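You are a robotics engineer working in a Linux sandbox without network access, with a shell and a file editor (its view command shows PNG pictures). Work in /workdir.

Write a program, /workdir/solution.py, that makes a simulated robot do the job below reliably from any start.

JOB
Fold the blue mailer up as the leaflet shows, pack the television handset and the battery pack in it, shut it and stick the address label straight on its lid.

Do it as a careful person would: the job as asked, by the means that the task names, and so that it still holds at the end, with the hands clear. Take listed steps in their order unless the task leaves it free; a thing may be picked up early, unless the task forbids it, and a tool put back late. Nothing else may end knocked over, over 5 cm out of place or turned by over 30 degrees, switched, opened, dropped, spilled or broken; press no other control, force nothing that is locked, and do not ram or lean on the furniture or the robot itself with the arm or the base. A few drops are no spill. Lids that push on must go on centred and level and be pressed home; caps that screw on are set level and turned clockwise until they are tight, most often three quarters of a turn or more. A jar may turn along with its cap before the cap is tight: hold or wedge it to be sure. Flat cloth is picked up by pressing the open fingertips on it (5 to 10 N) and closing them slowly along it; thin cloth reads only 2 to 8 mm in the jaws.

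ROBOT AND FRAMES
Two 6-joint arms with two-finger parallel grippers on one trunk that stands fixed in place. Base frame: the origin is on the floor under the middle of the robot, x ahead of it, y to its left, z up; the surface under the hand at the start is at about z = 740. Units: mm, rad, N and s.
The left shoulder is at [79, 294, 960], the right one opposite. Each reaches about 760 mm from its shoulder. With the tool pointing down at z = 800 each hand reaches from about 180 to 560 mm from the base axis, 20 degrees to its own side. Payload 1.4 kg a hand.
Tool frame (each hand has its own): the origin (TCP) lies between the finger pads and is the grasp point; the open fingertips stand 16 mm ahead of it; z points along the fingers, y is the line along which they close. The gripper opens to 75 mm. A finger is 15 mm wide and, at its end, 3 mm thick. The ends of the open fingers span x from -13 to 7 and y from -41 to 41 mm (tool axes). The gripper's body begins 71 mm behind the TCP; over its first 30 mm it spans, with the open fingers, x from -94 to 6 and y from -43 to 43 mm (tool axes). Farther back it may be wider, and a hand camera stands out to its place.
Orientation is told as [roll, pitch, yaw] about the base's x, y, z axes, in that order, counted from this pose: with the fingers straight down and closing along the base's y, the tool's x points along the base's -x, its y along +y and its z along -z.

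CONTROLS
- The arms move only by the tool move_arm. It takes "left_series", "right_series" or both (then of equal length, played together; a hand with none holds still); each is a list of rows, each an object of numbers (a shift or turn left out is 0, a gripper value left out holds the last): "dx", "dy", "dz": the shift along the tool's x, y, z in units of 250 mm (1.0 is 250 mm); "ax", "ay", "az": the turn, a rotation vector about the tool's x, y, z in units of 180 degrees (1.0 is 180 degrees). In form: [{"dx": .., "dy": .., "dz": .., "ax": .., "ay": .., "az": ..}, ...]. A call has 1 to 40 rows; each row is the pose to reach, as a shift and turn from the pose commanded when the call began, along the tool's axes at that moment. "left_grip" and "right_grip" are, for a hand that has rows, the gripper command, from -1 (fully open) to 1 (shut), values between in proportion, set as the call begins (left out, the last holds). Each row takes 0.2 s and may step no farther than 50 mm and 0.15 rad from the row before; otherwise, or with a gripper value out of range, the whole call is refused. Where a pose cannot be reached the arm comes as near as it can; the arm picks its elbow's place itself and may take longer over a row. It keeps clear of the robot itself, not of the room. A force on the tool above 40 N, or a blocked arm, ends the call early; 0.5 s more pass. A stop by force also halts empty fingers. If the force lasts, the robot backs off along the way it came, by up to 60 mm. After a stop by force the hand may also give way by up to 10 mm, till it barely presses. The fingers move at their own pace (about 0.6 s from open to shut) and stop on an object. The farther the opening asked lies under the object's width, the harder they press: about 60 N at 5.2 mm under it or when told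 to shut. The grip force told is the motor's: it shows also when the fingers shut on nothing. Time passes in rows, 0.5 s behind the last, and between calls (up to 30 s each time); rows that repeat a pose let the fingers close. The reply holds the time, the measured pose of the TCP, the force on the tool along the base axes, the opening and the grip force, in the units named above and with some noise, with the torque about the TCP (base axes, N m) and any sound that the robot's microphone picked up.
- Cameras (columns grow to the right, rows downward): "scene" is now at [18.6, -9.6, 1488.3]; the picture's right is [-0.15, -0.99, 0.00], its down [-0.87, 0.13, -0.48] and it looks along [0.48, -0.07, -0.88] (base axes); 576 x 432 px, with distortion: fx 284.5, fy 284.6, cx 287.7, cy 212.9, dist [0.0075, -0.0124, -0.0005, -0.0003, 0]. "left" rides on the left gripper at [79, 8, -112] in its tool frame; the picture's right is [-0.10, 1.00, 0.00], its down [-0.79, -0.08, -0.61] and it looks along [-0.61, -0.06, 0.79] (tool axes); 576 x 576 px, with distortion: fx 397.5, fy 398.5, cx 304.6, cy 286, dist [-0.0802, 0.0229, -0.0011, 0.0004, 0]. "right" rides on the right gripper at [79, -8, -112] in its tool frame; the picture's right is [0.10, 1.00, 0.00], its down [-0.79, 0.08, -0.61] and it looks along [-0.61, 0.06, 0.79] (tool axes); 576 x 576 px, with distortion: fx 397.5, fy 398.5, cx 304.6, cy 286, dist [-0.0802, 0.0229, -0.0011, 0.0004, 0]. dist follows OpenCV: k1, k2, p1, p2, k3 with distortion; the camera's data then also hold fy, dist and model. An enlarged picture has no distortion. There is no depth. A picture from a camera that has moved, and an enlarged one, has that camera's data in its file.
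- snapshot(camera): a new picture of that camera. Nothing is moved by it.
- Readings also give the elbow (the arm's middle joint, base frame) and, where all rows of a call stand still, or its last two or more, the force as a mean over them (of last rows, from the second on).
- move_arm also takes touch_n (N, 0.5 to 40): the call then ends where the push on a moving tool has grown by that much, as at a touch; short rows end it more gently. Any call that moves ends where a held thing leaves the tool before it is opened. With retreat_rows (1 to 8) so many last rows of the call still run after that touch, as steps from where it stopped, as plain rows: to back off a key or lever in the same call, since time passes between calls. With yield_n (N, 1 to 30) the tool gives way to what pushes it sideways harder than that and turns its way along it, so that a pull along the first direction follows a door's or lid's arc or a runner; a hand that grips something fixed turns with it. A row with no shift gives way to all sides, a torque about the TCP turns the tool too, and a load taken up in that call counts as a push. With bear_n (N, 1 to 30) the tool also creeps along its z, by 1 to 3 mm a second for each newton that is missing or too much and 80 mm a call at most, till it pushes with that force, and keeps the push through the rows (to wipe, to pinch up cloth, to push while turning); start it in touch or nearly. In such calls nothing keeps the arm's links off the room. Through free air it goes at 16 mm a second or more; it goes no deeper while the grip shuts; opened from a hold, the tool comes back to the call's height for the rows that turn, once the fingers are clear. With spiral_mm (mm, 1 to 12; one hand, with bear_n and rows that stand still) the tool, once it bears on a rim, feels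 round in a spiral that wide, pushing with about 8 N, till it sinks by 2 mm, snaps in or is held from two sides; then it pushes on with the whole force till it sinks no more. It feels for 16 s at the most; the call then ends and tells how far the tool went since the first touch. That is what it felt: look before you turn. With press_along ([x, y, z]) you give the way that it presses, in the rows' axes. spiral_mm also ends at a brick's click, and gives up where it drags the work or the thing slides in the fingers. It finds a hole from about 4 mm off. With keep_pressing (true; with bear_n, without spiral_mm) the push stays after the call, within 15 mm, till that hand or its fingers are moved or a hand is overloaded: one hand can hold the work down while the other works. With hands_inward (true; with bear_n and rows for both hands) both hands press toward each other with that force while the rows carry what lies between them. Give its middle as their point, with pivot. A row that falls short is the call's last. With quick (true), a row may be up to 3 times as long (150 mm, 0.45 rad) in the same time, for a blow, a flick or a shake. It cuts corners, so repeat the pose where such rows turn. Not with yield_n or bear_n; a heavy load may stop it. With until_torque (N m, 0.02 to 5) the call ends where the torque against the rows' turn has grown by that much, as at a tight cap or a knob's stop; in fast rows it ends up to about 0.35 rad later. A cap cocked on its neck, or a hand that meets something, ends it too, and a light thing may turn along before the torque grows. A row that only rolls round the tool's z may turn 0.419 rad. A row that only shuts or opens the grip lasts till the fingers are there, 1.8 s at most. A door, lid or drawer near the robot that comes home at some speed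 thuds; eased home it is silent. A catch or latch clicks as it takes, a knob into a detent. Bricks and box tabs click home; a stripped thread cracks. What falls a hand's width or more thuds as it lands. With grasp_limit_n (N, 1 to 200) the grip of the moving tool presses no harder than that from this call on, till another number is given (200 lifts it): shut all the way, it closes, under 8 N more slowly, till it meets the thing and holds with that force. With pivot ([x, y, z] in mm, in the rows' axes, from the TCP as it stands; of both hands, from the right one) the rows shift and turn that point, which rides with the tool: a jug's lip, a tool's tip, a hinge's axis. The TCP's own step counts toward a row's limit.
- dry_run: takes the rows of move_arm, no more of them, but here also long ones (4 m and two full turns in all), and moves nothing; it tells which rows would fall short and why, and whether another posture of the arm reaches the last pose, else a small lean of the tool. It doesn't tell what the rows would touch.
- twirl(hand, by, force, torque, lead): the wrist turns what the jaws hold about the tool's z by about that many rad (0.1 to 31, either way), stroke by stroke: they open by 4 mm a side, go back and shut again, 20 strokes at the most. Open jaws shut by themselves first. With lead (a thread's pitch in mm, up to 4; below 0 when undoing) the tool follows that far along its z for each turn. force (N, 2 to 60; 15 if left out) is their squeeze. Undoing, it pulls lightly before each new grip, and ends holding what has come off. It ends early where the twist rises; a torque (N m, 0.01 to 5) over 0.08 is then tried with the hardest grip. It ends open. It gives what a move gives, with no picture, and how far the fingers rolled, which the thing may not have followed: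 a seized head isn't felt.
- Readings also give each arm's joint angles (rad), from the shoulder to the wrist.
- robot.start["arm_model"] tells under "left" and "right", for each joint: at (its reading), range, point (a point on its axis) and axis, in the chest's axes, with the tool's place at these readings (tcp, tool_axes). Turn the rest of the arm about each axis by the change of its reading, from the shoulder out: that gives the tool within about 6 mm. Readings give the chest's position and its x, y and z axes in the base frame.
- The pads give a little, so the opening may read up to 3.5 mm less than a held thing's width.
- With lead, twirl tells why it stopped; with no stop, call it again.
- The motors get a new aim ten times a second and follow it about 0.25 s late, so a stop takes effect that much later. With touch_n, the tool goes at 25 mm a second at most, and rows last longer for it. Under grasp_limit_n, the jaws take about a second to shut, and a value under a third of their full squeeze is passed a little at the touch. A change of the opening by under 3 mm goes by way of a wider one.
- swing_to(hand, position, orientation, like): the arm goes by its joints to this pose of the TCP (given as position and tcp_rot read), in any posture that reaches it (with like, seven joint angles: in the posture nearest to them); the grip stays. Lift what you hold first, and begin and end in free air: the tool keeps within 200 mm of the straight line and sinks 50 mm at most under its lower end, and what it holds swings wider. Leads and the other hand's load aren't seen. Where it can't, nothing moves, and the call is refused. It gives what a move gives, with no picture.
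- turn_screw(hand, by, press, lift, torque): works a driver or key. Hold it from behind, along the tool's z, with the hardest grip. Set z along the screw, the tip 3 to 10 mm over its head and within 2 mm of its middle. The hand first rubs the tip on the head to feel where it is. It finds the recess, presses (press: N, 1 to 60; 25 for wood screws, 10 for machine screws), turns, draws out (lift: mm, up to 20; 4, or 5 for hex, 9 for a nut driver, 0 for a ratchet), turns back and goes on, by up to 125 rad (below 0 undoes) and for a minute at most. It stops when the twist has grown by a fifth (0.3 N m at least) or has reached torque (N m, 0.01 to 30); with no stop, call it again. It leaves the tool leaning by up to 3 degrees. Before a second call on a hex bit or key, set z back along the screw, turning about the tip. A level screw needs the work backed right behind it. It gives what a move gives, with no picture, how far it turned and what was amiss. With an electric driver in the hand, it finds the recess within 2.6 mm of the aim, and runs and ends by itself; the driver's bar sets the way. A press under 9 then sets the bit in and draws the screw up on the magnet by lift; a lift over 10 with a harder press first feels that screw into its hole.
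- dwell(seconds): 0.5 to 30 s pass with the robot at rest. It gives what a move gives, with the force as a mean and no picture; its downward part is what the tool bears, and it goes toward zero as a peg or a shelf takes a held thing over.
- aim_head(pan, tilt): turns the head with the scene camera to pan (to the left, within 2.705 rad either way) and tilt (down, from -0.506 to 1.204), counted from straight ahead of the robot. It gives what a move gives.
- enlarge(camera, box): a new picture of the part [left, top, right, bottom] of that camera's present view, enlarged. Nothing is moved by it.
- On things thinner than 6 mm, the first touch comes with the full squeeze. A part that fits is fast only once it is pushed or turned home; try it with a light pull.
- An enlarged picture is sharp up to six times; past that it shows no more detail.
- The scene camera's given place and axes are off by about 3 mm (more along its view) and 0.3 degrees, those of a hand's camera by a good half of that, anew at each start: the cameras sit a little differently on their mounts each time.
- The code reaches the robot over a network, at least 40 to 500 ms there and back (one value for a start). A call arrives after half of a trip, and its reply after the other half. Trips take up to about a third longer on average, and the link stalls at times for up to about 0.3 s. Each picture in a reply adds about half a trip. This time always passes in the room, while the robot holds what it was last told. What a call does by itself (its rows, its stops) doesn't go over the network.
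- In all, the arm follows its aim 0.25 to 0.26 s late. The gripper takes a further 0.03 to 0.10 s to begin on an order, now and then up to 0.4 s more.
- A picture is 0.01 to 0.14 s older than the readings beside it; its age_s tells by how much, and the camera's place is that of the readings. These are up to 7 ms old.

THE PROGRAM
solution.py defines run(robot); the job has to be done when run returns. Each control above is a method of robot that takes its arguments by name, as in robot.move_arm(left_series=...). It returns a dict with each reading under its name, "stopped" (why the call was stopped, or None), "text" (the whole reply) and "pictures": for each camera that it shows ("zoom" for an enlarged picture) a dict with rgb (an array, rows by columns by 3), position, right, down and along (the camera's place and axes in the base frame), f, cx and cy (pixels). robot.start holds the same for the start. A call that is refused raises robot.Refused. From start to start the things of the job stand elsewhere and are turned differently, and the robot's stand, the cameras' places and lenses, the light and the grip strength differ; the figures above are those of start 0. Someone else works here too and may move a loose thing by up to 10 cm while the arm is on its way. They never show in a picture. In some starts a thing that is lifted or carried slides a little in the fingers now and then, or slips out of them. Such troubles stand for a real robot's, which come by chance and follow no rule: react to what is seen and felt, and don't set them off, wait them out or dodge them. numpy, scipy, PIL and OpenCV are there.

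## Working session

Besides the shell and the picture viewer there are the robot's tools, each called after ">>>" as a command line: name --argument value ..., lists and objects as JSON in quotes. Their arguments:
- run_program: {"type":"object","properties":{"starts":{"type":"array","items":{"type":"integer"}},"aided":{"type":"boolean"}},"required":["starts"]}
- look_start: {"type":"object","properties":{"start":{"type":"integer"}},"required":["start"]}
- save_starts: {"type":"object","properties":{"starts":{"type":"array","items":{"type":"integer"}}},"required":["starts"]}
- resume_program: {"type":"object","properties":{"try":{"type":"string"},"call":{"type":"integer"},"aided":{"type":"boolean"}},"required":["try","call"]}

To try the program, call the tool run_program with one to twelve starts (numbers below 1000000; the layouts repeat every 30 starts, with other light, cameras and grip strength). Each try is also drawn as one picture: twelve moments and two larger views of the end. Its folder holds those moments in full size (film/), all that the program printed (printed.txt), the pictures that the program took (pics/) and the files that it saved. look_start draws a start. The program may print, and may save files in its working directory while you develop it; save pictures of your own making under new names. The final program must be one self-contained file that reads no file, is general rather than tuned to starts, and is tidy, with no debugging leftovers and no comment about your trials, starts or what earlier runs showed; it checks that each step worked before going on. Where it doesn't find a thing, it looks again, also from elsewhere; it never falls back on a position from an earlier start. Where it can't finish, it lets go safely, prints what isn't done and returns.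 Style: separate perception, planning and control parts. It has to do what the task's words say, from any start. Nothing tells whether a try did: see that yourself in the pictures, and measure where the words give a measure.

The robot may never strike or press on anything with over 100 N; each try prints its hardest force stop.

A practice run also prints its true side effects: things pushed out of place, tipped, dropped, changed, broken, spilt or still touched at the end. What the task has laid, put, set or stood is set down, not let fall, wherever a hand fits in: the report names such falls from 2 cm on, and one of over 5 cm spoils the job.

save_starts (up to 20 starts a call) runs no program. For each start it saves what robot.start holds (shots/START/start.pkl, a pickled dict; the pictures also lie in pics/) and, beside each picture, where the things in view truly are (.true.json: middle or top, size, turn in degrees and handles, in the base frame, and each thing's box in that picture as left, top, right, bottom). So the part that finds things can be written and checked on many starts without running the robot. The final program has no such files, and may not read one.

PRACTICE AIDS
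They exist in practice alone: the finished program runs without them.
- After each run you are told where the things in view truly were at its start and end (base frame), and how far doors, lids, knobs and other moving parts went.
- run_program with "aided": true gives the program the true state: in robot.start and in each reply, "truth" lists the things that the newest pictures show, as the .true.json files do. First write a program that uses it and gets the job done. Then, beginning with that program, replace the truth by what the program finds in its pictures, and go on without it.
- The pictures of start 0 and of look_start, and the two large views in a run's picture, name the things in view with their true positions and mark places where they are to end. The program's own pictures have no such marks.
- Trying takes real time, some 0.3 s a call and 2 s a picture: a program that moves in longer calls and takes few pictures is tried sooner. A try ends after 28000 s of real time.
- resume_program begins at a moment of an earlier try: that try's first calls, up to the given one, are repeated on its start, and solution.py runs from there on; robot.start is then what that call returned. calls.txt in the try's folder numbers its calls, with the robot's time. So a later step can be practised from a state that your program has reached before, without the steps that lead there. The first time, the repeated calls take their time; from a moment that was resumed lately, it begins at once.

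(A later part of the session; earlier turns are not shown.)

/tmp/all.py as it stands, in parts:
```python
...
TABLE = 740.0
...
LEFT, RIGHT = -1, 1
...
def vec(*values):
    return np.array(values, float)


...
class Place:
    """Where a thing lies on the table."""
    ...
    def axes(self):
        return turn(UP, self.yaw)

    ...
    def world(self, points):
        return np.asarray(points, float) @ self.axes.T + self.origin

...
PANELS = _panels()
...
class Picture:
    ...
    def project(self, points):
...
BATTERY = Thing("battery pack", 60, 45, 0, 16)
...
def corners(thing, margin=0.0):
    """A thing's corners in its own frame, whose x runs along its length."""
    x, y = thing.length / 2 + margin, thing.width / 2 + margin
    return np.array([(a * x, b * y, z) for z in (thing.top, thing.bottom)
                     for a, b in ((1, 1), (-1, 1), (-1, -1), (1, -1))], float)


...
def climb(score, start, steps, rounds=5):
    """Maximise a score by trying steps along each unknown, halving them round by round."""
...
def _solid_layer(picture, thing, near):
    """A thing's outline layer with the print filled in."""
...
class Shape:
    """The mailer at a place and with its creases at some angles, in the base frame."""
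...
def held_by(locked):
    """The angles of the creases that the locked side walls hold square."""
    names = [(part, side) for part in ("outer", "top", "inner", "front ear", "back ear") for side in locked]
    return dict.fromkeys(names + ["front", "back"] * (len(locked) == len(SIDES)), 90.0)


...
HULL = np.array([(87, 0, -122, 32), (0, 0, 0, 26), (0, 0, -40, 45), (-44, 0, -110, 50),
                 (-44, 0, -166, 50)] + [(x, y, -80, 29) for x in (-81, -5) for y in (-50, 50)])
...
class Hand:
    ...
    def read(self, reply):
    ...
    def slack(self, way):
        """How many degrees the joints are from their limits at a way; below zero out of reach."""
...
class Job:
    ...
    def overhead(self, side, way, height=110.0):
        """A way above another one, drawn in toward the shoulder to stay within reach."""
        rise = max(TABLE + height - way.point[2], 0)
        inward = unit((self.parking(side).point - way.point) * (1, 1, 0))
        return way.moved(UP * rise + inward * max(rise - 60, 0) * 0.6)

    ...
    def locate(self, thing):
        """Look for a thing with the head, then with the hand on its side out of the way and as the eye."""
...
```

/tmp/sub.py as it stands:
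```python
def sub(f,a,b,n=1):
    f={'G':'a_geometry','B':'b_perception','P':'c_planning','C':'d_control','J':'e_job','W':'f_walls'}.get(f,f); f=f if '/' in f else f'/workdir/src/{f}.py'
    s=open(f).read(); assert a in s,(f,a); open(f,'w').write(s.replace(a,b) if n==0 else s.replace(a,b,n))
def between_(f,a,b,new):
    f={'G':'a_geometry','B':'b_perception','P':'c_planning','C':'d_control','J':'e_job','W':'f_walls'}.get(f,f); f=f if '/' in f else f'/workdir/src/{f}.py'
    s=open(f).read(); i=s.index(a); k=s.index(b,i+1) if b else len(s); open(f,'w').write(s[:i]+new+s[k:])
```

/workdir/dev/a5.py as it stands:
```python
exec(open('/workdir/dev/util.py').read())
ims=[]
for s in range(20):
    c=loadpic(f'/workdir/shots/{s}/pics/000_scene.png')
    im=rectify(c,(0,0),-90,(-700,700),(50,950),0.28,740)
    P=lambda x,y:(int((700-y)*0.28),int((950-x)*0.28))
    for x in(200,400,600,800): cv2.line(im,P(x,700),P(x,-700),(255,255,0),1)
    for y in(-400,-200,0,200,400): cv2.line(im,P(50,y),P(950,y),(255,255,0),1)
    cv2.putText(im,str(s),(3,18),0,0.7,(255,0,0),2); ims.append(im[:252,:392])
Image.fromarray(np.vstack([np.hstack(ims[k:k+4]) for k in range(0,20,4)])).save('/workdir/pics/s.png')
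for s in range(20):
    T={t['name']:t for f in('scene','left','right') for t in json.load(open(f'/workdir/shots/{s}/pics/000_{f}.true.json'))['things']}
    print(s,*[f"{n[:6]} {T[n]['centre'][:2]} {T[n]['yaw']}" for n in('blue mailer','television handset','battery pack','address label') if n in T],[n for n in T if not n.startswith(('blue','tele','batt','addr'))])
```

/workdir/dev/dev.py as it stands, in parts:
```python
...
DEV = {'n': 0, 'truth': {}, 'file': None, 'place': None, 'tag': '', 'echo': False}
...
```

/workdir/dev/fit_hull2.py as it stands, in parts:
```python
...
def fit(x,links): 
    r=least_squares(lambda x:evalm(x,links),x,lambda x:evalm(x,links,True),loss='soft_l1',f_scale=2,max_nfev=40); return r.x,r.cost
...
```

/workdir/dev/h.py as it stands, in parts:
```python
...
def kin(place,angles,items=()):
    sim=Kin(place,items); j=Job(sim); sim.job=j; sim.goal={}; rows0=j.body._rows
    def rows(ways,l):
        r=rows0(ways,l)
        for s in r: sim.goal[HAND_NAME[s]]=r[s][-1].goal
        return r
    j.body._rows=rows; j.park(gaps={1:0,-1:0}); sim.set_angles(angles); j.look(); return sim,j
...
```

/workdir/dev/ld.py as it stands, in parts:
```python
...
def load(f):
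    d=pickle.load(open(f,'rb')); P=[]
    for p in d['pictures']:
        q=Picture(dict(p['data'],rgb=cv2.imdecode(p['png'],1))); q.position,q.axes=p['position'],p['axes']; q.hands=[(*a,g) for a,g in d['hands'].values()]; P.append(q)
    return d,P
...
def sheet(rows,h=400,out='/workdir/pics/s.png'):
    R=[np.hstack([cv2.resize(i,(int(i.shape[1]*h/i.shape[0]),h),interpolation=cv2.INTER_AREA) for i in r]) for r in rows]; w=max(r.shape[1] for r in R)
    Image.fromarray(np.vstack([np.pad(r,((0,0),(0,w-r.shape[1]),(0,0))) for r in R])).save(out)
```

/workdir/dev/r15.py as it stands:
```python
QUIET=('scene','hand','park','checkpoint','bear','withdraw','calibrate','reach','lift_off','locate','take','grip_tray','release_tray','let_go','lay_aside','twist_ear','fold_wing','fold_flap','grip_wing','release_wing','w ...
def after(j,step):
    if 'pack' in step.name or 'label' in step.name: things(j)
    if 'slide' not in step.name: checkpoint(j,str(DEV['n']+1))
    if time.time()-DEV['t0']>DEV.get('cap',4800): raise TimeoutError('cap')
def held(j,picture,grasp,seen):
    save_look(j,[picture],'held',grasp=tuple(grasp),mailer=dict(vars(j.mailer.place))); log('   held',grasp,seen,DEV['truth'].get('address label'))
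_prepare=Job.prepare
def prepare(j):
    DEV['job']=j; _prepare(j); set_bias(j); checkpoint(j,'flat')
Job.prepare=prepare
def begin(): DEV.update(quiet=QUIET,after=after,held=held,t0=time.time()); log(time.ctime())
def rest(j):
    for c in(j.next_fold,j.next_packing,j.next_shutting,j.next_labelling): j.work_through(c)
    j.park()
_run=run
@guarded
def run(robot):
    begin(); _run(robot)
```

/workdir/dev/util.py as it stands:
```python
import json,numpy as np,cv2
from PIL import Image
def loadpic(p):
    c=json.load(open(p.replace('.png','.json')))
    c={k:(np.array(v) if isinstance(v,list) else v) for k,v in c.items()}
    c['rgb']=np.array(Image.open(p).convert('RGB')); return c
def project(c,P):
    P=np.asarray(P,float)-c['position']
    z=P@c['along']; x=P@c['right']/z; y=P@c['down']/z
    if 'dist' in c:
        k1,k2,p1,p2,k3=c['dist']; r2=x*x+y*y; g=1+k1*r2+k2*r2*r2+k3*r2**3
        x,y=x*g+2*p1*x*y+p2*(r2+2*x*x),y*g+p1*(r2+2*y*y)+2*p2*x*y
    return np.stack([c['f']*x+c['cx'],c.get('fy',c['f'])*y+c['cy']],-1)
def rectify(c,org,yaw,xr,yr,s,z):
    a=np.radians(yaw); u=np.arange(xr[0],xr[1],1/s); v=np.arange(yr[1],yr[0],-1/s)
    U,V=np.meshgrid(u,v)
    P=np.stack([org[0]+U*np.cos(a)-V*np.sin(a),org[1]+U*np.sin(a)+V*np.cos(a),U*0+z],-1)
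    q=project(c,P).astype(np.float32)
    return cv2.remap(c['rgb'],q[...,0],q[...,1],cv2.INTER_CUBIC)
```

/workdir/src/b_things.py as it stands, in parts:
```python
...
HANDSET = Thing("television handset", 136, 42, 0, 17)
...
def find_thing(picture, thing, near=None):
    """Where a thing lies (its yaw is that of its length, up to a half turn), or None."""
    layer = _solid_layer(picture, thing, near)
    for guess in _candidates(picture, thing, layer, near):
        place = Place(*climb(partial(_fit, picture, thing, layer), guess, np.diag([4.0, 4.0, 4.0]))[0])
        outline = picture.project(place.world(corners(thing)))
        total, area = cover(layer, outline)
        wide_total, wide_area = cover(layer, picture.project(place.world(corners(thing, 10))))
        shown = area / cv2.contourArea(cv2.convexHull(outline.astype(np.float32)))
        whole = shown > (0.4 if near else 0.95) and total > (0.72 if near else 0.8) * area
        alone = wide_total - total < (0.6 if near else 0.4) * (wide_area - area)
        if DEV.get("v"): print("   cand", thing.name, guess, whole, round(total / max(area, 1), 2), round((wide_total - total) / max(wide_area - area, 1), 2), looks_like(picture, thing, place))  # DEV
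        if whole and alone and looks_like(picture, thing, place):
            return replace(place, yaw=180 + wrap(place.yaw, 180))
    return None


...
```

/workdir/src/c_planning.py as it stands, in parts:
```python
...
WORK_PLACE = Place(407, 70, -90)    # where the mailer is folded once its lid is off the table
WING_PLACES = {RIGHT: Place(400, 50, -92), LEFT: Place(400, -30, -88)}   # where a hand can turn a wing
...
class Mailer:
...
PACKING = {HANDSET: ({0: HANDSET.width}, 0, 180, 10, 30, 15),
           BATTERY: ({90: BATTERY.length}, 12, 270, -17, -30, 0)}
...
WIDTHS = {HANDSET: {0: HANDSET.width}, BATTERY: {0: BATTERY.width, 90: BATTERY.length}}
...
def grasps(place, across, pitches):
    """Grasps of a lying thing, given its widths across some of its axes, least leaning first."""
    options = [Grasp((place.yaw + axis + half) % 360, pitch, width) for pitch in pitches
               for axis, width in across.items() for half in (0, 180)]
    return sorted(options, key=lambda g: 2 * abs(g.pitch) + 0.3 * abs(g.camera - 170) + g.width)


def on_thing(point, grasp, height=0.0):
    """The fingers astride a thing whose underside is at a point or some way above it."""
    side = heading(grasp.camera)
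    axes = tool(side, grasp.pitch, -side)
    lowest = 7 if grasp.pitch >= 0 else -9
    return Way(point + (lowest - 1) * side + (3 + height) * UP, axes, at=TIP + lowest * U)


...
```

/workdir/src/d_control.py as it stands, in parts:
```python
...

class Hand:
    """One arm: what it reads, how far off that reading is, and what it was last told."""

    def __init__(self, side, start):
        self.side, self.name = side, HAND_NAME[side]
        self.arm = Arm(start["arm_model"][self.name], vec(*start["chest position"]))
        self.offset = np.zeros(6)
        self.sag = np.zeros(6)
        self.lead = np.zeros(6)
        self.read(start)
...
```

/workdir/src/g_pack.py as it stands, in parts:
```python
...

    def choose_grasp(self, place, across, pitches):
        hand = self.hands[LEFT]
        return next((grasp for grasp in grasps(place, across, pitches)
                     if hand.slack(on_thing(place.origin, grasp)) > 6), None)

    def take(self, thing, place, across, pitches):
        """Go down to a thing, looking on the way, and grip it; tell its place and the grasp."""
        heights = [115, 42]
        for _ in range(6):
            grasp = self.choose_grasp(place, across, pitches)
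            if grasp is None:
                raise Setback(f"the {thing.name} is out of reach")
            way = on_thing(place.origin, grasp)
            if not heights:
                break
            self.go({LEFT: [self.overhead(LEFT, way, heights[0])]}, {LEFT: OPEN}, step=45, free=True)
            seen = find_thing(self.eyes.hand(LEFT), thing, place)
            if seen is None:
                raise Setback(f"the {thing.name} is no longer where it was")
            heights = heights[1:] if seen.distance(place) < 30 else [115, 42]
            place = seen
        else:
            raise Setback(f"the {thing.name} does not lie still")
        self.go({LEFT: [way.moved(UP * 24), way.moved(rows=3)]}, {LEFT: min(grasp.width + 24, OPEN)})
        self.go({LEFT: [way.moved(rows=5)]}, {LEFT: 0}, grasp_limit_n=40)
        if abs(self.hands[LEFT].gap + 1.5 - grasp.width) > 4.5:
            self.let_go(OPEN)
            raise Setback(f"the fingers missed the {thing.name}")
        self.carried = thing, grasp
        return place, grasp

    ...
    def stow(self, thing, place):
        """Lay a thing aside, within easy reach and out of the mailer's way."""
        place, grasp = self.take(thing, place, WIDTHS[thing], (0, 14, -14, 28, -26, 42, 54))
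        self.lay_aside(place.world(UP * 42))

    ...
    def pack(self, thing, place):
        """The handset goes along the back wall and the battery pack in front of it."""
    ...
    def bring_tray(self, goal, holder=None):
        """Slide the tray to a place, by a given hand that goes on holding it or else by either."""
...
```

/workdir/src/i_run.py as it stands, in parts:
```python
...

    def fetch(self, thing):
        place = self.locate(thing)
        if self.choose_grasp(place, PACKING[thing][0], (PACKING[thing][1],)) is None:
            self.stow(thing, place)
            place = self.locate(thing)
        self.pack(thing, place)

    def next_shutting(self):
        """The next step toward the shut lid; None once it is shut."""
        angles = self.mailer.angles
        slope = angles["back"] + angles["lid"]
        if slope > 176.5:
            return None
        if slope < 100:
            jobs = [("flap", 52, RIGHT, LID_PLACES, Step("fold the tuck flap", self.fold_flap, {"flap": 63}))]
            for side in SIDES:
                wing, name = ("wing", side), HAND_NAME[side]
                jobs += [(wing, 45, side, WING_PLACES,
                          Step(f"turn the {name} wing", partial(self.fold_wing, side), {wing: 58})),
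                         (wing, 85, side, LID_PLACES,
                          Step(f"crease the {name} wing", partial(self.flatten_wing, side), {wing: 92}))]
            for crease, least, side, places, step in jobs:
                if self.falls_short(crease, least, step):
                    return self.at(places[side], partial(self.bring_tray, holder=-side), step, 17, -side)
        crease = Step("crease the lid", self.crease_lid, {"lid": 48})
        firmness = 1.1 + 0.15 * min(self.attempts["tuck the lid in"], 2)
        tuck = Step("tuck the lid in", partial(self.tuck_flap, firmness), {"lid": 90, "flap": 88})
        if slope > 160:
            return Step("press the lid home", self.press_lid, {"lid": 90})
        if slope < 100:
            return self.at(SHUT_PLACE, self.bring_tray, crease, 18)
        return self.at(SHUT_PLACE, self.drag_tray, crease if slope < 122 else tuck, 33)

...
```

```bash
cd /workdir; cat /tmp/a5.py | head -30; cat /tmp/s2.py; cat > /tmp/b2.py <<'E'
exec(open('/workdir/dev/ld.py').read())
DEV['v']=1
d,P=load('/workdir/runs/088_start60/thing_0359.pkl'); p=P[0]
near=Place(**d['near']); print(near)
r=globals().get('_find',find_thing)(p,BATTERY,near); print(r)
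layer=_solid_layer(p,BATTERY,near)
for yaw in range(0,180,15):
    g,v=climb(partial(_fit,p,BATTERY,layer),vec(662,230,yaw),np.diag([4.,4.,4.])); print(yaw,g,v)
im=np.clip(p.rgb,0,255).astype(np.uint8).copy()
for pl,c in((r,(255,0,0)),(near,(0,255,0))):
    cv2.polylines(im,[cv2.convexHull(p.project(pl.world(corners(BATTERY))).round().astype(np.int32))],True,c,1)
sheet([[im,np.dstack([np.uint8(layer*255)]*3)]],576)
E
python3 /tmp/b2.py
```

```text
exec(open('/workdir/dev/ld.py').read())
import traceback
os.chdir('/tmp')
print('plan z',astride_flap(Mailer(SHUT_PLACE,{'flap':60}),172,85,7,0,4).point[2]-TABLE)
for run in sorted(glob.glob('/workdir/runs/086_start*'))[:0]:
    for f in sorted(glob.glob(run+'/thing_*.pkl')):
        d=pickle.load(open(f,'rb'))
        if d['thing']=='address label' and d['near']:
            d,P=load(f); pl=_find(P[0],LABEL,Place(**d['near'])); print(run[-11:],label_rise(P[0],pl)); break
sim,j=kin(SHUT_PLACE,{}); DEV['job']=j
near={}
def log(*a):
    if str(a[0]).strip()=='NEAR':
        for k,v in a[1].items(): near[k]=min(near.get(k,99),v[0])
Hand.push=lambda s:s.way.force*3
find_thing=lambda p,t,n=None:n; label_rise=lambda p,l:(l,0.0); j.eyes.hand=lambda s:None
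bad=0
for x in (265,285):
  for y in (-275,-330,-400,-470,-535):
    o=[]
    for yaw in (145,160,175,190,205,220):
        L=Place(x,y,yaw); near.clear()
        try:
            g,p=j.choose_label_grasp(L); j.mailer.place=p; j.withdraw(); j.things[LABEL]=L; j.stick_label(g); r=''
        except Setback as e: r='X'+str(e)[4:10]; g=g if 'reach [' in str(e) else ()
        o.append(f"{','.join(map(str,g)):9s}{r}{ {k[-5:]:v for k,v in near.items() if v<3} or ''}")
    print(x,y,' | '.join(o),flush=True)
exec(open('/workdir/dev/ld.py').read())
import traceback,sys
os.chdir('/tmp')
sim,j=kin(FLAT_PLACE,{}); DEV['job']=j; j.take_stock=lambda p:0
near={}; WY={}
_cr=check_rows
def check_rows(body,rows):
    _cr(body,rows); f=sys._getframe(2)
    while f.f_code.co_name in('go','insist','reach','bear','lift_off','<lambda>'): f=f.f_back
    for s in rows:
        y=max(-s*body.hands[s].arm.chain(r.goal)[2][2:,1].min() if s>0 else body.hands[s].arm.chain(r.goal)[2][2:,1].max() for r in rows[s][len(rows[s])//3:])
        e=round(np.degrees(min(body.hands[s].arm.solve(r.tcp,r.axes,r.goal)[0][2] for r in rows[s])))
        if e<50: k=HAND_NAME[s]+' elbow '+f.f_code.co_name; WY[k]=min(WY.get(k,99),e)
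        if s<0 and y>400: WY[f.f_code.co_name]=max(WY.get(f.f_code.co_name,0),round(y))
def log(*a):
    if str(a[0]).strip()=='NEAR':
        for k,v in a[1].items(): near[k]=min(near.get(k,99),v[0])
    elif str(a[0]).startswith(('---','!!!')): print(str(a[0]).split('(')[0],*a[1:],end=' ')
def look(expected={}):
    j.withdraw(); j.mailer.angles.update(expected|held_by(j.locked))
    if expected.get(('inner',1),0)==90 or expected.get(('inner',-1),0)==90: j.body.clicks=2
    if "label" in STEP[0] and LABEL not in j.things: j.label=Place(22,0,0)
    print(near or '',WY or ''); near.clear(); WY.clear()
j.look=look; LP=Place(400,-420,200); STEP=['']
j.locate=lambda t:j.things.setdefault(t,LP if t is LABEL else Place(385,378,180)); find_thing=lambda p,t,n=None:n; label_rise=lambda p,l:(l,0.0); j.eyes.hand=lambda s:None
Hand.push=lambda s:s.way.force*3
def grip(side): j.holder=side; j.reach({side:on_side_wall(j.mailer,side,80)},{side:44})
j.grip_tray=grip
def fetch(t): j.packed.add(t)
j.fetch=fetch
for c in(j.next_fold,j.next_packing,j.next_shutting,j.next_labelling):
    STEP[0]=c.__name__
    try: j.work_through(c)
    except Exception: traceback.print_exc()
print('press lid'); j.mailer=Mailer(SHUT_PLACE,j.mailer.angles); j.press_lid(); print(near)
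print('pack battery')
j.mailer=Mailer(WORK_PLACE,{**j.mailer.angles,'lid':-35}); j.park()
def take(thing,place,across,pitches):
    g=j.choose_grasp(place,across,pitches); j.go({LEFT:[on_thing(place.origin,g,42)]},free=True); return place,g
j.take=take
_go=j.go
def go(w,*a,**k):
    _go(w,*a,**k); print('   ',j.mailer.place.local(j.hands[LEFT].point()).round(),j.hands[LEFT].way.force@j.mailer.place.axes)
j.go=go
j.pack(BATTERY,Place(385,378,180))
Place(x=np.float64(663.0), y=np.float64(229.5), yaw=np.float64(106.0))
   cand battery pack [652. 224.  20.] True 0.86 0.17 True
Place(x=np.float64(662.25), y=np.float64(230.25), yaw=np.float64(222.0))
0 [662.5 225.8 -13. ] 6616.943645017402
15 [666.8 236.   13. ] 6117.314744498741
30 [662.2 230.2  42. ] 6763.374812798287
45 [662.2 230.2  42. ] 6763.374812798287
60 [662.2 230.2  42. ] 6763.374812798287
75 [662.2 228.5 106.2] 9637.735231440545
90 [662.2 228.8 106.8] 9640.721366513497
105 [662.2 228.5 106.2] 9637.735231440545
120 [662.2 228.8 106.8] 9640.721366513497
135 [662.2 228.5 106.2] 9637.735231440545
150 [662.2 228.8 106.8] 9640.721366513497
165 [662.5 225.8 167. ] 6616.943645017402
```

View /workdir/pics/s.png

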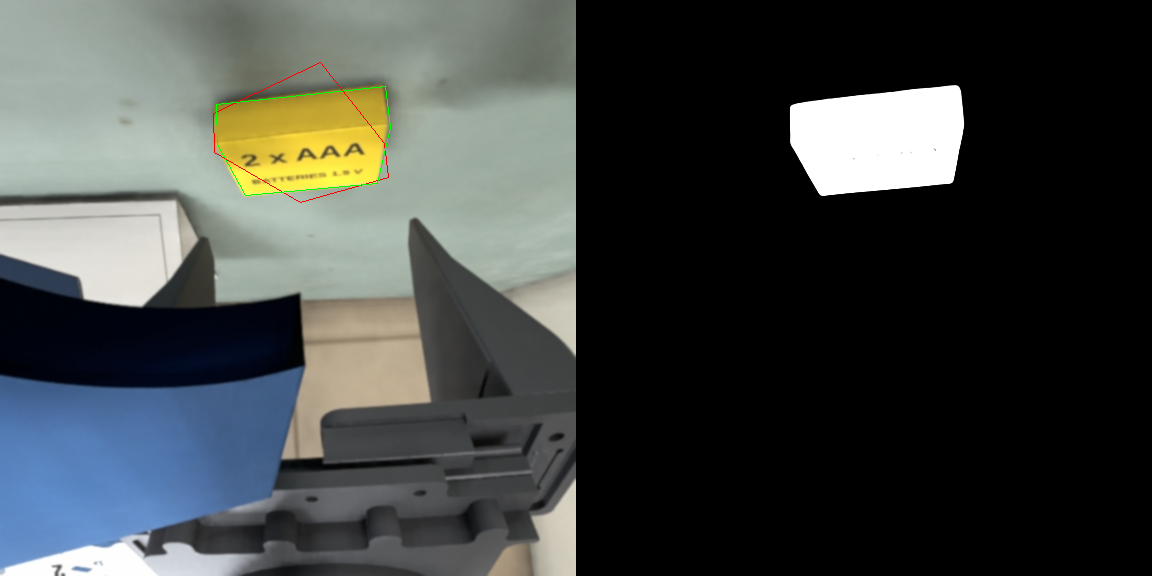

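```bash
cd /workdir; cat src/c_planning.py
```

```text
# ======================================================================================
# Planning: where the fingers go to fold, pack and label
# ======================================================================================

TIP = vec(1, 0, 16)         # the end of the shut fingers in the tool's frame
OPEN = 75.0
SHOULDER = vec(79, 294)     # the left one
TABLE_FRICTION = 0.45
CREASE_GIVES = 15.0         # the angle from which a fresh crease keeps some of its fold
CREASE_MOMENT = 1.1         # N mm for each mm of a crease, once it gives
FRONT_EDGE = vec(-26, -114.5)
FLAT_PLACE = Place(300, 70, -90)    # where the flat blank is clear of the trunk and the leaflet
WORK_PLACE = Place(407, 70, -90)    # where the mailer is folded once its lid is off the table
WING_PLACES = {RIGHT: Place(400, 50, -92), LEFT: Place(400, -30, -88)}   # where a hand can turn a wing
LID_PLACES = {RIGHT: Place(400, 70, -122), LEFT: Place(400, -50, -58)}   # where it can straddle the lid
SHUT_PLACE = Place(390, 10, -92)
WING_FOLD = 110.0           # how far a wing is turned before it is pressed flat
FLAP_FOLD = 116.0           # how far the tuck flap is creased
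FLAT_GAP = 12.0             # the opening at which a wing is squeezed onto the lid
TUCK_GAP = 56.0             # the opening at which the fingers straddle the flap's crease
TABS = 2                    # of each side wall
WALL_STOP = 139.0           # how far a wall folds before its ears meet the card


@dataclass
class Way:
    """A pose of the tool, told by where its point `at` is, and the push it exerts there."""
    point: np.ndarray
    axes: np.ndarray
    force: np.ndarray = field(default_factory=lambda: np.zeros(3))
    at: np.ndarray = field(default_factory=TIP.copy)
    rows: int = 1

    @property
    def tcp(self):
        return self.point - self.axes @ self.at

    def moved(self, shift=0.0, force=(0, 0, 0), rows=1):
        return Way(self.point + shift, self.axes, vec(*force), self.at, rows)

    def toward(self, other, share):
        point = self.tcp + self.axes @ other.at
        return Way(point + (other.point - point) * share,
                   self.axes @ rotation(rotvec(self.axes.T @ other.axes) * share),
                   self.force + (other.force - self.force) * share, other.at)


def tool(camera, lean=0.0, toward=None):
    """Tool axes with the camera on the given side and the fingers leaning `toward`."""
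    camera = unit(camera)
    axes = np.column_stack([camera, np.cross(-UP, camera), -UP])
    return turn(unit(np.cross(-UP, camera if toward is None else toward)), lean) @ axes


def leading(axes, direction):
    """The point of the shut fingers' end that is foremost in a direction."""
    x, y, _ = direction @ axes
    return TIP + vec(7 * np.tanh(6 * x), 3 * np.tanh(6 * y), 0)


def crease_length(name):
    panel = PANELS[name]
    on_hinge = np.abs((panel.outline - panel.hinge) @ np.cross(panel.axis, UP)) < 0.5
    return np.ptp(panel.outline[on_hinge] @ panel.axis)


def lever_of(name, point):
    """How far a point (u, v) of a panel is from the panel's crease."""
    panel = PANELS[name]
    return abs((vec(*point, 0) - panel.hinge) @ np.cross(panel.axis, UP))


def rest_after(angle):
    """The angle to which a crease springs back after a brief fold."""
    return 0.55 * (angle - CREASE_GIVES)


def crease_moment(name, angle, rest):
    """What a crease pushes back with (N mm): a spring up to its farthest fold, then it gives."""
    farthest = CREASE_GIVES + max(rest / 0.55, rest)
    share = np.clip((angle - rest) / (farthest - rest), 0, 1)
    return crease_length(name) * share * CREASE_MOMENT


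@dataclass
class Mailer:
    place: Place
    angles: dict

    def way(self, point, axes, force=(0, 0, 0), at=TIP, rows=1):
        """A way given in the mailer's frame."""
        frame = self.place.axes
        return Way(self.place.world(point), frame @ axes, frame @ vec(*force), vec(*at), rows)

    def bent(self, changes):
        return Mailer(self.place, {**self.angles, **changes})

    def slope(self, name, edge):
        """How far a panel's free edge has risen from the table, as an angle."""
        rise = folded(self.angles, name, (*edge, 0))[2] / lever_of(name, edge)
        return np.degrees(np.arcsin(np.clip(rise, 0, 1)))

    def push(self, name, point, angle, axes, load=1.0, clear=0.0, at=None):
        """The fingers on the outside of a panel (`clear` mm off it), folding it to an angle."""
        frame, shift = panel_frames({**self.angles, name: angle})[name]
        flat = vec(*point, -clear)
        force = load * crease_moment(name, angle, self.angles[name]) / lever_of(name, point)
        normal = frame @ UP
        return self.way(frame @ flat + shift, axes, normal * force,
                        leading(axes, normal) if at is None else at)

    def push_edge(self, name, edge, angle, axes, thrust, overlap=0.0, gap=0.0, load=1.0):
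        """A finger's back on a panel's free edge, thrusting it toward its crease as it rises.

        The finger reaches `overlap` mm past the edge; once the panel leans away from the finger,
        it is the tip that pushes, on the panel's face.
        """
        frame = panel_frames({**self.angles, name: angle})[name][0]
        flat_inward = np.cross(PANELS[name].axis, UP)
        inward, normal = frame @ flat_inward, frame @ UP
        ahead = np.sign(flat_inward @ axes[:, 1])
        tip = leading(axes, flat_inward) + vec(0, ahead * gap / 2, 0)
        shaft = unit(vec(0, ahead * 0.19, -1))
        if normal @ axes @ shaft < 0:
            return self.push(name, edge + flat_inward[:2] * overlap, angle, axes, load, at=tip)
        way = self.push(name, edge, angle, axes, load, at=tip + shaft * overlap)
        thrust *= min(normal @ axes @ shaft * 2, 1)
        return way.moved(force=way.force + self.place.axes @ inward * thrust)


def heading(degrees):
    return vec(cos(degrees), sin(degrees), 0)


def between(first, last, step=14.0):
    """Even steps after the first value, up to the last."""
    return np.linspace(first, last, int(np.ceil(abs(last - first) / step)) + 1)[1:]


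def prying(mailer, name, edge, slope, axes):
    """A finger that raises a panel by its edge; an inner wall bends at three creases."""
    mailer, thrust = mailer.bent({name: 0.0}), np.interp(slope, (25, 54), (9.5, 3))
    if name[0] == "inner":
        outer = np.interp(slope, (20, 54), (0, 12))
        slope = (slope - outer) / 2
        mailer = mailer.bent({("outer", name[1]): outer, ("top", name[1]): slope})
    return mailer.push_edge(name, edge, slope, axes, thrust)


def holding(mailer, side):
    """A hand that holds the base down, leaning in over its own side wall."""
    u, lean = (38, 30) if mailer.angles["outer", side] > 60 else (45, 33)
    return mailer.way((u * side, 0, CARD), tool(side * U, lean, -side * U), -15 * UP)


def resisting(holder, way):
    """A holding hand that takes up its share of the other hand's push."""
    return holder.moved(force=holder.force - 0.6 * way.force * (1, 1, 0))


def on_wing(mailer, wall, lid=0.0, load=1.0, wing=0.0):
    """The right fingers shut on the right wing, holding the back wall and the lid at two angles."""
    wing = max(wing, np.interp(wall, (0, 70), (48, 20)))
    frame, shift = panel_frames({"back": wall, "lid": lid, ("wing", RIGHT): wing})["wing", RIGHT]
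    axes = frame @ turn(UP, 8) @ tool(-V, 90, -U)
    tip = frame @ vec(109, 176, CARD / 2) + shift
    moment = crease_moment("back", wall, mailer.angles["back"]) + 1
    moment += np.interp(wall, (WALL_STOP - 10, WALL_STOP + 7), (0, 200))
    force = (moment + crease_moment("lid", -lid, -mailer.angles["lid"])) / 61
    line = folded({"back": wall}, "back", (tip[0], 54 + moment / force, CARD / 2))
    return mailer.way(line, axes, force * load * turn(U, wall) @ UP, TIP + (line - tip) @ axes)


def tipping(mailer, angle):
    """The right fingers on the lid, tipping the blank back about its back crease."""
    point = folded(mailer.angles, "lid", (35, 165, CARD))
    return mailer.way(V * 54 + turn(U, -angle) @ (point - V * 54), tool(U, 30, V))


def at_front_wall(angle):
    """The axes of the left hand at the front wall: it leans outward, and over as the wall folds."""
    share = np.interp(angle, (55, 110), (0, 1))
    return turn(U, 29 + 10 * share) @ turn(V, -22) @ tool(heading(184 - 18 * share))


def behind_front_wall(mailer, angle, load=1.0):
    """The left fingers behind the front wall as it folds."""
    thrust = load * np.interp(angle, (45, 70), (4, 0))
    way = mailer.push_edge("front", FRONT_EDGE, angle, at_front_wall(angle), thrust, 15, load=load)
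    up_the_wall = mailer.place.axes @ vec(0, -cos(angle), sin(angle))
    return way.moved(force=way.force + load * np.interp(angle, (40, 60, 110, 135), (0, 1.5, 1.5, 0.75)) * up_the_wall)


def behind_ear(mailer, side, angle, load=1.0, clear=0.0):
    """The fingers under the lid's wing, pushing a back ear forward; its wall gives a little."""
    ear = ("back ear", side)
    wall = np.interp(angle - mailer.angles[ear], (0, 20), (mailer.angles["back"], 93))
    return mailer.bent({"back": wall}).push(ear, (side * 133, 76), angle, tool(-V, 58, -side * U), load, clear)


def on_ear(mailer, wall, side, angle):
    """The fingers shut on an ear from above, holding it at an angle and its wall near upright."""
    back, lean, upright = (1, 32, 88) if wall == "back" else (-1, 0, 85)
    stand = np.interp(angle, (20, 100), (mailer.angles[wall], upright))
    frame, shift = panel_frames({wall: stand, (wall + " ear", side): angle})[wall + " ear", side]
    camera, ahead = side * back * U, -back * V
    axes = turn(UP, -side * back * lean) @ np.column_stack([camera, np.cross(ahead, camera), ahead])
    return mailer.way(frame @ vec(side * (127 - 2 * back), back * 83, CARD / 2) + shift, frame @ axes)


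def at_side_wall(side, forward=4.0, inward=4.0):
    return turn(V, inward * side) @ tool(-V, forward, V)


# Strokes that roll a side wall: the opening, and for each way the inner fingertip's u and w,
# the hand's lean and the push's u and w.
WEDGE = (0, ((196, 54, 18, -3, 0), (188, 40, 38, -2.5, 0), (175, 21, 43, -2.5, 0), (161, 12, 43, -3, 0)))
LIFT = (0, ((150, 28, 40, -1.5, 1.5), (132, 44, 37, -2, 1), (108, 54, 37, -2.5, 0), (103, 72, 42, -2, 1),
            (94, 84, 50, -2, 0.5), (80, 82, 62, -2.5, -1), (70, 72, 70, -2.5, -2)))
STRADDLE = (62, ((134, 76, 40, 0, 0), (92, 78, 40, -1, 0), (56, 78, 38, -2.5, 0)))
TUCK = ((56, ((50, 66, 25, -2.5, -2),)), (50, ((52, 53, 10, -1.5, -3),)),
        (45, ((55, 40, 3, 0, -2),)), (34, ((66, 28, 0, 0, -2),)), (20, ((80, 25, 0, 0, -2),)))
PINCHES = ((20, -2), (11, 16), (13, 19), (16, 22), (20, 25))    # of a rolled wall: the squeeze and the push down


def rolling(mailer, side, stroke):
    gap, ways = stroke
    return [mailer.way((side * u, 0, w), at_side_wall(side, np.interp(u, (111, 186), (13, 4)), lean),
                       (side * out, 0, up), TIP + vec(0, side * (gap / 2 + 1), 0), 3)
            for u, w, lean, out, up in ways]


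def ironing(mailer, side, inward, press, rows=3, lean=71.0):
    """The back of the lower finger on the ridge of a raised side wall."""
    return mailer.way((94 * side, 0, 64), at_side_wall(side, 10, lean), (-inward * side, 0, -press),
                      TIP + vec(0, -7.2 * side, -24), rows)


def pinching(mailer, side, height, push, rows=5):
    """The fingers on both faces of a rolled side wall, pushing down."""
    return mailer.way((95 * side, -4, height), at_side_wall(side, 13, 0), -push * UP, rows=rows)


# How a thing is packed: its widths across the axes that may be gripped, the fingers' pitch, the
# camera's heading in the mailer's frame, the v at which it is lowered and laid down, and its roll.
PACKING = {HANDSET: ({0: HANDSET.width}, 0, 180, 10, 30, 15),
           BATTERY: ({90: BATTERY.length}, 12, 270, -17, -30, 0)}
FLAP_ROOM = 11.0            # how far the battery pack is then slid back, to leave room for the tuck flap
WIDTHS = {HANDSET: {0: HANDSET.width}, BATTERY: {0: BATTERY.width, 90: BATTERY.length}}
Grasp = namedtuple("Grasp", "camera pitch width")


def grasps(place, across, pitches):
    """Grasps of a lying thing, given its widths across some of its axes, least leaning first."""
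    options = [Grasp((place.yaw + axis + half) % 360, pitch, width) for pitch in pitches
               for axis, width in across.items() for half in (0, 180)]
    return sorted(options, key=lambda g: 2 * abs(g.pitch) + 0.3 * abs(g.camera - 170) + g.width)


def on_thing(point, grasp, height=0.0):
    """The fingers astride a thing whose underside is at a point or some way above it."""
    side = heading(grasp.camera)
    axes = tool(side, grasp.pitch, -side)
    lowest = 7 if grasp.pitch >= 0 else -9
    return Way(point + (lowest - 1) * side + (3 + height) * UP, axes, at=TIP + lowest * U)


def carrying(points, grasp, camera):
    """Ways through points, with the camera going round by the robot's side to a new heading."""
    lengths = np.cumsum(np.linalg.norm(np.diff(points, axis=0)[:, :2], axis=1)) + 1
    lengths = np.r_[0, lengths] / lengths[-1]
    shares = np.unique(np.r_[lengths, 0.35, 0.7])
    return [on_thing(vec(*(np.interp(share, lengths, axis) for axis in np.transpose(points))),
                     grasp._replace(camera=grasp.camera + (camera - grasp.camera) * share))
            for share in shares]


def on_side_wall(mailer, side, height=40.0):
    """The fingers on both faces of a locked side wall, clear of the lid."""
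    return mailer.way((95 * side, -8, height), at_side_wall(side, 32, 0))


def on_flap(mailer, angle, load=1.0):
    """The right fingers shut on the tuck flap from its side; the lid goes back as it folds."""
    rest = mailer.angles["lid"]
    lid = rest + load * np.interp(angle, (30, FLAP_FOLD), (0, 1)) * (27 - mailer.angles["back"] - rest)
    frame, shift = panel_frames({**mailer.angles, "lid": lid, "flap": angle})["flap"]
    return mailer.way(frame @ vec(54, 238, CARD / 2) + shift, frame @ at_lid_edge(RIGHT, 32))


def at_lid_edge(side, skew):
    """Tool axes, in the flat blank's frame, of fingers that come at the lid from one side."""
    return turn(UP, skew * side) @ tool(-V, 90, -side * U)


def on_raised_wing(mailer, side, angle):
    """The fingers shut on a wing of the raised lid."""
    frame, shift = panel_frames({**mailer.angles, ("wing", side): angle})["wing", side]
    return mailer.way(frame @ vec(112 * side, 176, CARD / 2) + shift, frame @ at_lid_edge(side, 6))


def astride_lid(mailer, side, ahead, height, gap, push=0.0):
    """One finger behind the lid and the other over its inside, `ahead` mm past a wing's crease."""
    frame, shift = panel_frames(mailer.angles)["lid"]
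    return mailer.way(frame @ vec((87 - ahead) * side, 165, height) + shift, frame @ at_lid_edge(side, 16),
                      -side * U * push, TIP + vec(0, side * gap / 2, 0), 2)


def on_lid(mailer, slope, point, load=1.0, clear=0.0):
    """The left fingers on the outside of the lid, which they bring over to a slope."""
    wall = np.interp(load * (slope - mailer.angles["back"] - mailer.angles["lid"]), (0, 20),
                     (mailer.angles["back"], 91))
    axes = tool(-V, np.interp(slope, (60, 150), (70, 45)), U)
    return mailer.bent({"back": wall}).push("lid", point, slope - wall, axes, load, clear)


def on_wall_top(mailer, side, v):
    """A finger laid across a side wall's top, where it holds the tray down clear of the lid."""
    axes = turn(UP, -20 * side) @ tool(-V, 68, -side * U)
    return mailer.way((98 * side, v, 63), axes, -16 * UP, TIP + vec(0, -4.4 * side, -7.5))


def astride_flap(mailer, slope, angle, lever, load=1.0, press=0.0):
    """The right hand's front fingertip on the tuck flap and its other fingertip on the lid."""
    angles = {"back": 90, "lid": slope - 90, "flap": angle}
    frames = panel_frames(angles)
    front, corner = folded(angles, "flap", (22, 220 + lever, 0)), folded(angles, "lid", (22, 220, 0))
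    along = -frames["lid"][0] @ V
    foot = corner + along * ((front - corner) @ along)
    back = foot + along * np.sqrt(TUCK_GAP ** 2 - np.sum((front - foot) ** 2))
    across = unit(front - back)
    force = frames["lid"][0] @ UP * press
    if load:
        force += frames["flap"][0] @ UP * load * crease_moment("flap", angle, mailer.angles["flap"]) / lever
    return mailer.way((front + back) / 2, np.column_stack([U, across, np.cross(U, across)]), force)


# The flap's way in: the lid's slope, the flap's angle, the finger's lever, its share of the push, and the press.
GUIDING = ((147, 118, 42, 1, 1), (154, 116, 37, 0.9, 1.5), (160, 108, 28, 0.55, 2))

LabelGrasp = namedtuple("LabelGrasp", "camera pitch skew")
LABEL_SPOT = vec(22, 0, 61)         # the label's middle on the shut lid, as the leaflet shows it
LABEL_FREE = 68.0                   # how much of the label stands out of the fingers
LABEL_END = 27.5                    # how much of it stands free of the feeder
LABEL_GAPS = {42: 40, 50: 40, 58: 43, 66: 54, 73: 70}   # the fingers' pitches, and the openings that straddle that end


def label_grasps():
    """Grasps of the label's free end, each with a place for the box; the easiest come first."""
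    places = (SHUT_PLACE, Place(395, -15, -75), Place(395, -25, -58), Place(395, -30, -42))
    options = [(LabelGrasp(camera, pitch, skew), place) for camera in SIDES for pitch in LABEL_GAPS
               for skew in (0, 18, -18, 34, -34) for place in places]
    return sorted(options, key=lambda o: o[0].pitch + 0.3 * abs(o[0].skew) + 0.15 * (o[1].yaw + 92))


def at_label(grasp, pitch):
    """Tool axes of fingers that slope down along the label, one above it and one below."""
    return tool(grasp.camera * U, 90 - pitch, V) @ turn(V, grasp.skew)


def on_label(label, grasp, rise=0.0):
    """Ways to the label's free end: before it, behind it, under it, lifting it, and shut on it.

    The lower finger turns the end up first, since the label jams if the fingers shut on it edge-on.
    """
    frame, pitch = Mailer(replace(label, yaw=label.yaw + 90), {}), grasp.pitch

    def bending(angle, gap):
        end = vec(0, LABEL_END * (1 - cos(angle)) - LABEL.length / 2, LABEL.top + rise + LABEL_END * sin(angle))
        return end + turn(U, -pitch) @ vec(0, 12, gap / 2)

    under, lifting = (bending(angle, LABEL_GAPS[pitch]) for angle in (-9, pitch - 14))
    points = under + vec(0, -30, 22), under - 11 * V, under, lifting, bending(pitch, 6)
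    return [frame.way(point, at_label(grasp, pitch)) for point in points]


def laying_label(mailer, grasp, slope):
    """The fingers with the label, whose far end stays on the lid as its slope lessens."""
    chord = LABEL_FREE - 1.5 * (1 - slope / 46)
    point = vec(0, LABEL.length / 2 - 6 - chord * cos(slope), 3 + chord * sin(slope))
    return mailer.way(LABEL_SPOT + point, at_label(grasp, 42))


def rubbing(mailer, label):
    """The left hand that holds the shut box, and the right one's lanes over the label."""
    holder = Way(mailer.place.world((-76, 0, LABEL_SPOT[2])), tool(-U, 38, -V), -12 * UP)
    lanes = [(u * (-1) ** index, v) for index, v in enumerate((34, 17, 0, -17, -34)) for u in (-22, 22)]
    return holder, [Way(mailer.place.world((label.x + u, label.y + v, LABEL_SPOT[2])), tool(-U, 20, V), -4 * UP)
                    for u, v in lanes]


def route(start, goal, hindrance, low, cell):
    """Places through which the flat blank slides to a goal over the least hindrance."""
    radius, yaws = int(310 / cell), goal.yaw + np.arange(0, 360, 10.0)
    padded = np.pad(hindrance.astype(np.float32), radius)
    x, y = (low[i] + cell * np.arange(hindrance.shape[i]) for i in range(2))
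    rows, columns = (x > 245) & (x < 485), (y > -205) & (y < 155)
    masks = [blank_mask(yaw, cell, radius).astype(np.float32) for yaw in yaws]
    toll = 1 + np.array([cv2.matchTemplate(padded, mask, cv2.TM_CCORR)[rows][:, columns] for mask in masks]).clip(0)
    nodes = np.stack(np.meshgrid(yaws, x[rows], y[columns], indexing="ij"), -1).reshape(-1, 3)
    index = np.arange(toll.size).reshape(toll.shape)
    graph = sparse.csr_matrix((toll.size, toll.size))
    for step in list(np.ndindex(3, 3, 3))[:13]:
        step = np.array(step) - 1
        a, b = (grid[:, 1:-1, 1:-1].ravel() for grid in (index, np.roll(index, step, (0, 1, 2))))
        cost = np.linalg.norm(step * (2.5, 1, 1)) * (toll.ravel()[a] + toll.ravel()[b])
        graph += sparse.csr_matrix((cost, (a, b)), graph.shape)
    inner = index[:, 1:-1, 1:-1].ravel()
    first, last = (inner[(np.abs(wrap(nodes[inner, 0] - p.yaw))
                          + np.abs(nodes[inner, 1:] - (p.x, p.y)).sum(1)).argmin()]
                   for p in (start, goal))
    toward, path = dijkstra(graph, False, last, True)[1], [first]
    while path[-1] != last:
        path.append(toward[path[-1]])
    places = [start] + [Place(*nodes[i, [1, 2, 0]]) for i in path[2:-1:2]] + [goal]
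    turns = np.unwrap([place.yaw for place in places], period=360)
    return [replace(place, yaw=yaw) for place, yaw in zip(places, turns)]


def dragging(points, splay, place, side):
    """A hand that presses on its point of the card, leaning so that friction does not wedge it down."""
    spot = place.world(points[side])
    reach = np.linalg.norm(spot[:2] - SHOULDER * (1, -side))
    lean = np.interp(reach, (400, 600), (-14, 22)) + np.interp(spot[0], (205, 245), (-10, 0))
    return Way(spot, turn(V, -lean) @ tool(-side * V, splay, side * V))


def drag_points(path):
    """Two points of the blank that stay side by side and within reach along a path."""
    middle = Place(max(p.x for p in path), path[0].y, (path[0].yaw + path[-1].yaw) / 2)
    nearer = np.clip(middle.x - 420, 0, 35)
    inside = cv2.erode(blank_mask(0, 1.0, 300), np.ones((37, 37)))
    points = {}
    for side in SIDES:
        trials = [middle.axes.T @ vec(-nearer, -y * side, CARD) for y in range(135, 60, -5)]
        points[side] = next((p for p in trials if inside[int(p[0]) + 300, int(p[1]) + 300]),
                            trials[-1])
    return points


def viewing(point, target):
    """A way at a point from which the hand's camera has the target in view."""
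    away = (point - target) * (1, 1, 0) - vec(90, 0, 0)
    pitch = np.degrees(np.arctan2(np.linalg.norm(away), point[2] - target[2] + 128))
    return Way(point, tool(away, np.clip(pitch - 38, 0, 25), -unit(away)))


def first_stations(place):
    """Pairs of poses from which both hands see the blank, wherever it lies."""
    return [{side: viewing(vec(x, -y * side, TABLE + height), place.world(V * 60))
             for side in SIDES} for x, y, height in ((390, 230, 130), (300, 130, 120), (250, 240, 190))]


def working_stations(place):
    """Pairs of poses like those of the folding, from which the hands see the blank."""
    mailer = Mailer(replace(WORK_PLACE, x=place.x + 65), {})

    def poses(side):
        out = side * U
        return [mailer.way((150 * side, 0, 110), tool(out - 0.2 * V, 10, -out)),
                mailer.way((130 * side, -20, 120), tool(-0.8 * out - 0.6 * V, 35)),
                mailer.way((100 * side, -60, 110), tool(-V, 40, -out)),
                mailer.way((110 * side, -90, 120), tool(0.5 * out - V, 20, V - 0.5 * out))]
    return [dict(zip(SIDES, pair)) for pair in zip(*map(poses, SIDES))]


def watching(place, side):
    """A pose beside the mailer from which the hand's camera sees all of it."""
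    frame = Place(np.clip(place.x, 345, 430), np.clip(place.y, -60, 70), -90)
    out, lean = (230, 50) if side == RIGHT else (208, 42)
    return Mailer(frame, {}).way((out * side, -40, 130), tool(-V, lean, -side * U))


def in_the_way(thing, place):
    """Whether a thing lies where the blank and the hands will need the table."""
    return any(x < 610 and y < 335 for x, y, _ in place.world(corners(thing)))


def free_spot(thing, others, reachable):
    """Where a thing is laid aside: within easy reach, and clear of the other things."""
    def room(spot):
        gaps = [np.abs(place.world(corners(other) * share)[:, :2] - spot) - corners(thing)[0, :2]
                for other, place in others.items() for share in (0, 0.5, 1)]
        return reachable(vec(*spot, TABLE)), min([45] + [gap.max(1).min() for gap in gaps])

    spots = [vec(x, y) for y in (378, 425) for x in (335, 385, 435, 475)]
    return max(spots if thing is HANDSET else spots[3::-1] + spots[4:], key=room)
```

```bash
cd /workdir; cat > /tmp/e1.py <<'E'
exec(open('/workdir/dev/sub.py').read())
T='/workdir/src/b_things.py'; K='/workdir/src/g_pack.py'; R='/workdir/src/i_run.py'
sub(T,'''        place = Place(*climb(partial(_fit, picture, thing, layer), guess, np.diag([4.0, 4.0, 4.0]))[0])
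''','''        fits = [climb(partial(_fit, picture, thing, layer), guess + (0, 0, turned), 4 * np.eye(3))
                for turned in (0, 60, 120)]
        place = Place(*max(fits, key=lambda fit: fit[1])[0])
''')
sub(C,'''class Hand:
''','''def card_gap(mailer, way):
    """The room between the hand and the raised edges of the mailer."""
    edges = Shape(mailer.place, mailer.angles).ends.reshape(-1, 1, 3)
    distances = np.linalg.norm(edges - way.tcp - HULL[:, :3] @ way.axes.T, axis=-1) - HULL[:, 3]
    return distances[edges[:, 0, 2] > TABLE + 20].min(initial=np.inf)


class Hand:
''')
sub(P,'''    return any(x < 610 and y < 335 for x, y, _ in place.world(corners(thing)))''','''    return place.world(corners(thing))[:, 1].min() < 335''')
between_(K,'    def choose_grasp(','    def take(','''    def choose_grasp(self, place, across, pitches):
        """The first grasp of a thing that is within reach and clear of the mailer, if there is one."""
        for grasp in grasps(place, across, pitches):
            way = on_thing(place.origin, grasp)
            room = min(card_gap(self.mailer, self.overhead(LEFT, way, height)) for height in (0, *LOOKS))
            if room > 5 and self.hands[LEFT].slack(way) > 6:
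                return grasp
        return None

''')
sub(K,'heights = [115, 42]','heights = LOOKS')
sub(K,'< 30 else [115, 42]','< 30 else LOOKS')
sub(K,'WIDTHS[thing], (0, 14, -14, 28, -26, 42, 54))','WIDTHS[thing], PITCHES)')
sub(P,'''Grasp = namedtuple("Grasp", "camera pitch width")''','''PITCHES = (0, 14, -14, 28, -26, 42, 54)
LOOKS = (115, 42)           # the heights from which the hand looks on its way down to a thing
Grasp = namedtuple("Grasp", "camera pitch width")''')
between_(R,'    def fetch(','    def next_shutting','''    def fetch(self, thing):
        """Pack a thing, or first lay it where the hand can get at it."""
        place = self.locate(thing)
        across, pitch = PACKING[thing][:2]
        if self.choose_grasp(place, across, (pitch,)):
            return self.pack(thing, place)
        if not self.choose_grasp(place, WIDTHS[thing], PITCHES):
            self.bring_tray(WING_PLACES[LEFT])
        self.stow(thing, place)

''')
E
python3 /tmp/e1.py && python3 dev/build.py dev/aided.py dev/r15.py && cat > /tmp/b3.py <<'E'
exec(open('/workdir/dev/ld.py').read())
os.chdir('/tmp')
sim,j=kin(WORK_PLACE,{}); DEV['job']=j
A=dict.fromkeys(PANELS,0.0)|{'back':90,'lid':-46,'front':90,('wing',RIGHT):20,'flap':5}|held_by({LEFT,RIGHT})
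for title,place,ang in(('flat',Place(384,-11,-67),dict.fromkeys(PANELS,0.0)),('work',Place(415,75,-90),A),('away',WING_PLACES[LEFT],A)):
  j.mailer=Mailer(place,ang); print(title)
  for thing,yaws in((BATTERY,(180,200,225,250,270)),(HANDSET,(180,210,270))):
    print(thing.name)
    for y in (200,250,280,310,340,378,425):
        o=[]
        for x in (260,335,400,475,530,580,620,660):
            s=''
            for yaw in yaws:
                p=Place(x,y,yaw)
                s+='P' if j.choose_grasp(p,PACKING[thing][0],PACKING[thing][1:2]) else 's' if j.choose_grasp(p,WIDTHS[thing],PITCHES) else '-'
            o.append(s)
        print(y,' '.join(o),flush=True)
E
time python3 /tmp/b3.py
```

```text
2773 lines
flat
battery pack
200 PPsss PPPPP PPPPP PPPPP PPPPP sssss sssss sssss
250 PPsss PPPPP PPPPP PPPPP PPPPP sPPPP sssss sssss
280 PPsss PPPPP PPPPP PPPPP PPPPP PPPPP sssss sssss
310 PPsss PPPPP PPPPP PPPPP PPPPP PPPPP sssss sssss
340 PPsss PPPPP PPPPP PPPPP PPPPP sPPPP sssss sssss
378 PPsss PPPPP PPPPP PPPPP PPPPP sssPP sssss sssss
425 PPsss PPPPP PPPPP PPPPP PPPPP sssss sssss sssss
television handset
200 sPP PPP PPP PPP sPP sss ss- ss-
250 sPP PPP PPP PPP PPP ssP ss- ss-
280 sPP PPP PPP PPP PPP ssP ss- ss-
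310 sPP PPP PPP PPP PPP sss ss- ss-
340 sPP PPP PPP PPP PPP ssP ss- ss-
378 sPP PPP PPP PPP sPP sss ss- ss-
425 sPP PPP PPP PPP ssP sss ss- ss-
work
battery pack
200 PPsss sssss sssss ----- ----- ----- -s--- --ss-
250 PPsss PPPPP PPPPP sssss sssss ss--P sssss --ss-
280 PPsss PPPPP PPPPP Pssss sssss ssPPP sssss s-sss
310 PPsss PPPPP PPPPP PPssP PPsPP PPPPP sssss sssss
340 PPsss PPPPP PPPPP PPPPP PPPPP sPPPP sssss sssss
378 PPsss PPPPP PPPPP PPPPP PPPPP sssPP sssss sssss
425 PPsss PPPPP PPPPP PPPPP PPPPP sssss sssss sssss
television handset
200 -PP sss --s --- --- --- --- ---
250 -PP PPP sPP --s --s ss- s-- ---
280 sPP PPP sPP ssP -Ps s-P s-- s--
310 sPP PPP PPP PPP PPs sss s-- ss-
340 sPP PPP PPP PPP PPP ssP ss- ss-
378 sPP PPP PPP PPP sPP sss ss- ss-
425 sPP PPP PPP PPP ssP sss ss- ss-
away
battery pack
200 PPsss PPPPP PPPPP sPssP sssPP sssss sssss sssss
250 PPsss PPPPP PPPPP PPPPP PPPPP sPPPP sssss sssss
280 PPsss PPPPP PPPPP PPPPP PPPPP PPPPP sssss sssss
310 PPsss PPPPP PPPPP PPPPP PPPPP PPPPP sssss sssss
340 PPsss PPPPP PPPPP PPPPP PPPPP sPPPP sssss sssss
378 PPsss PPPPP PPPPP PPPPP PPPPP sssPP sssss sssss
425 PPsss PPPPP PPPPP PPPPP PPPPP sssss sssss sssss
television handset
200 sPP PPP PPP PPP sPs s-s s-- s--
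250 sPP PPP PPP PPP PPP ssP ss- ss-
280 sPP PPP PPP PPP PPP ssP ss- ss-
310 sPP PPP PPP PPP PPP sss ss- ss-
340 sPP PPP PPP PPP PPP ssP ss- ss-
378 sPP PPP PPP PPP sPP sss ss- ss-
425 sPP PPP PPP PPP ssP sss ss- ss-
real	1m15.372s
user	1m14.917s
sys	0m0.083s
```

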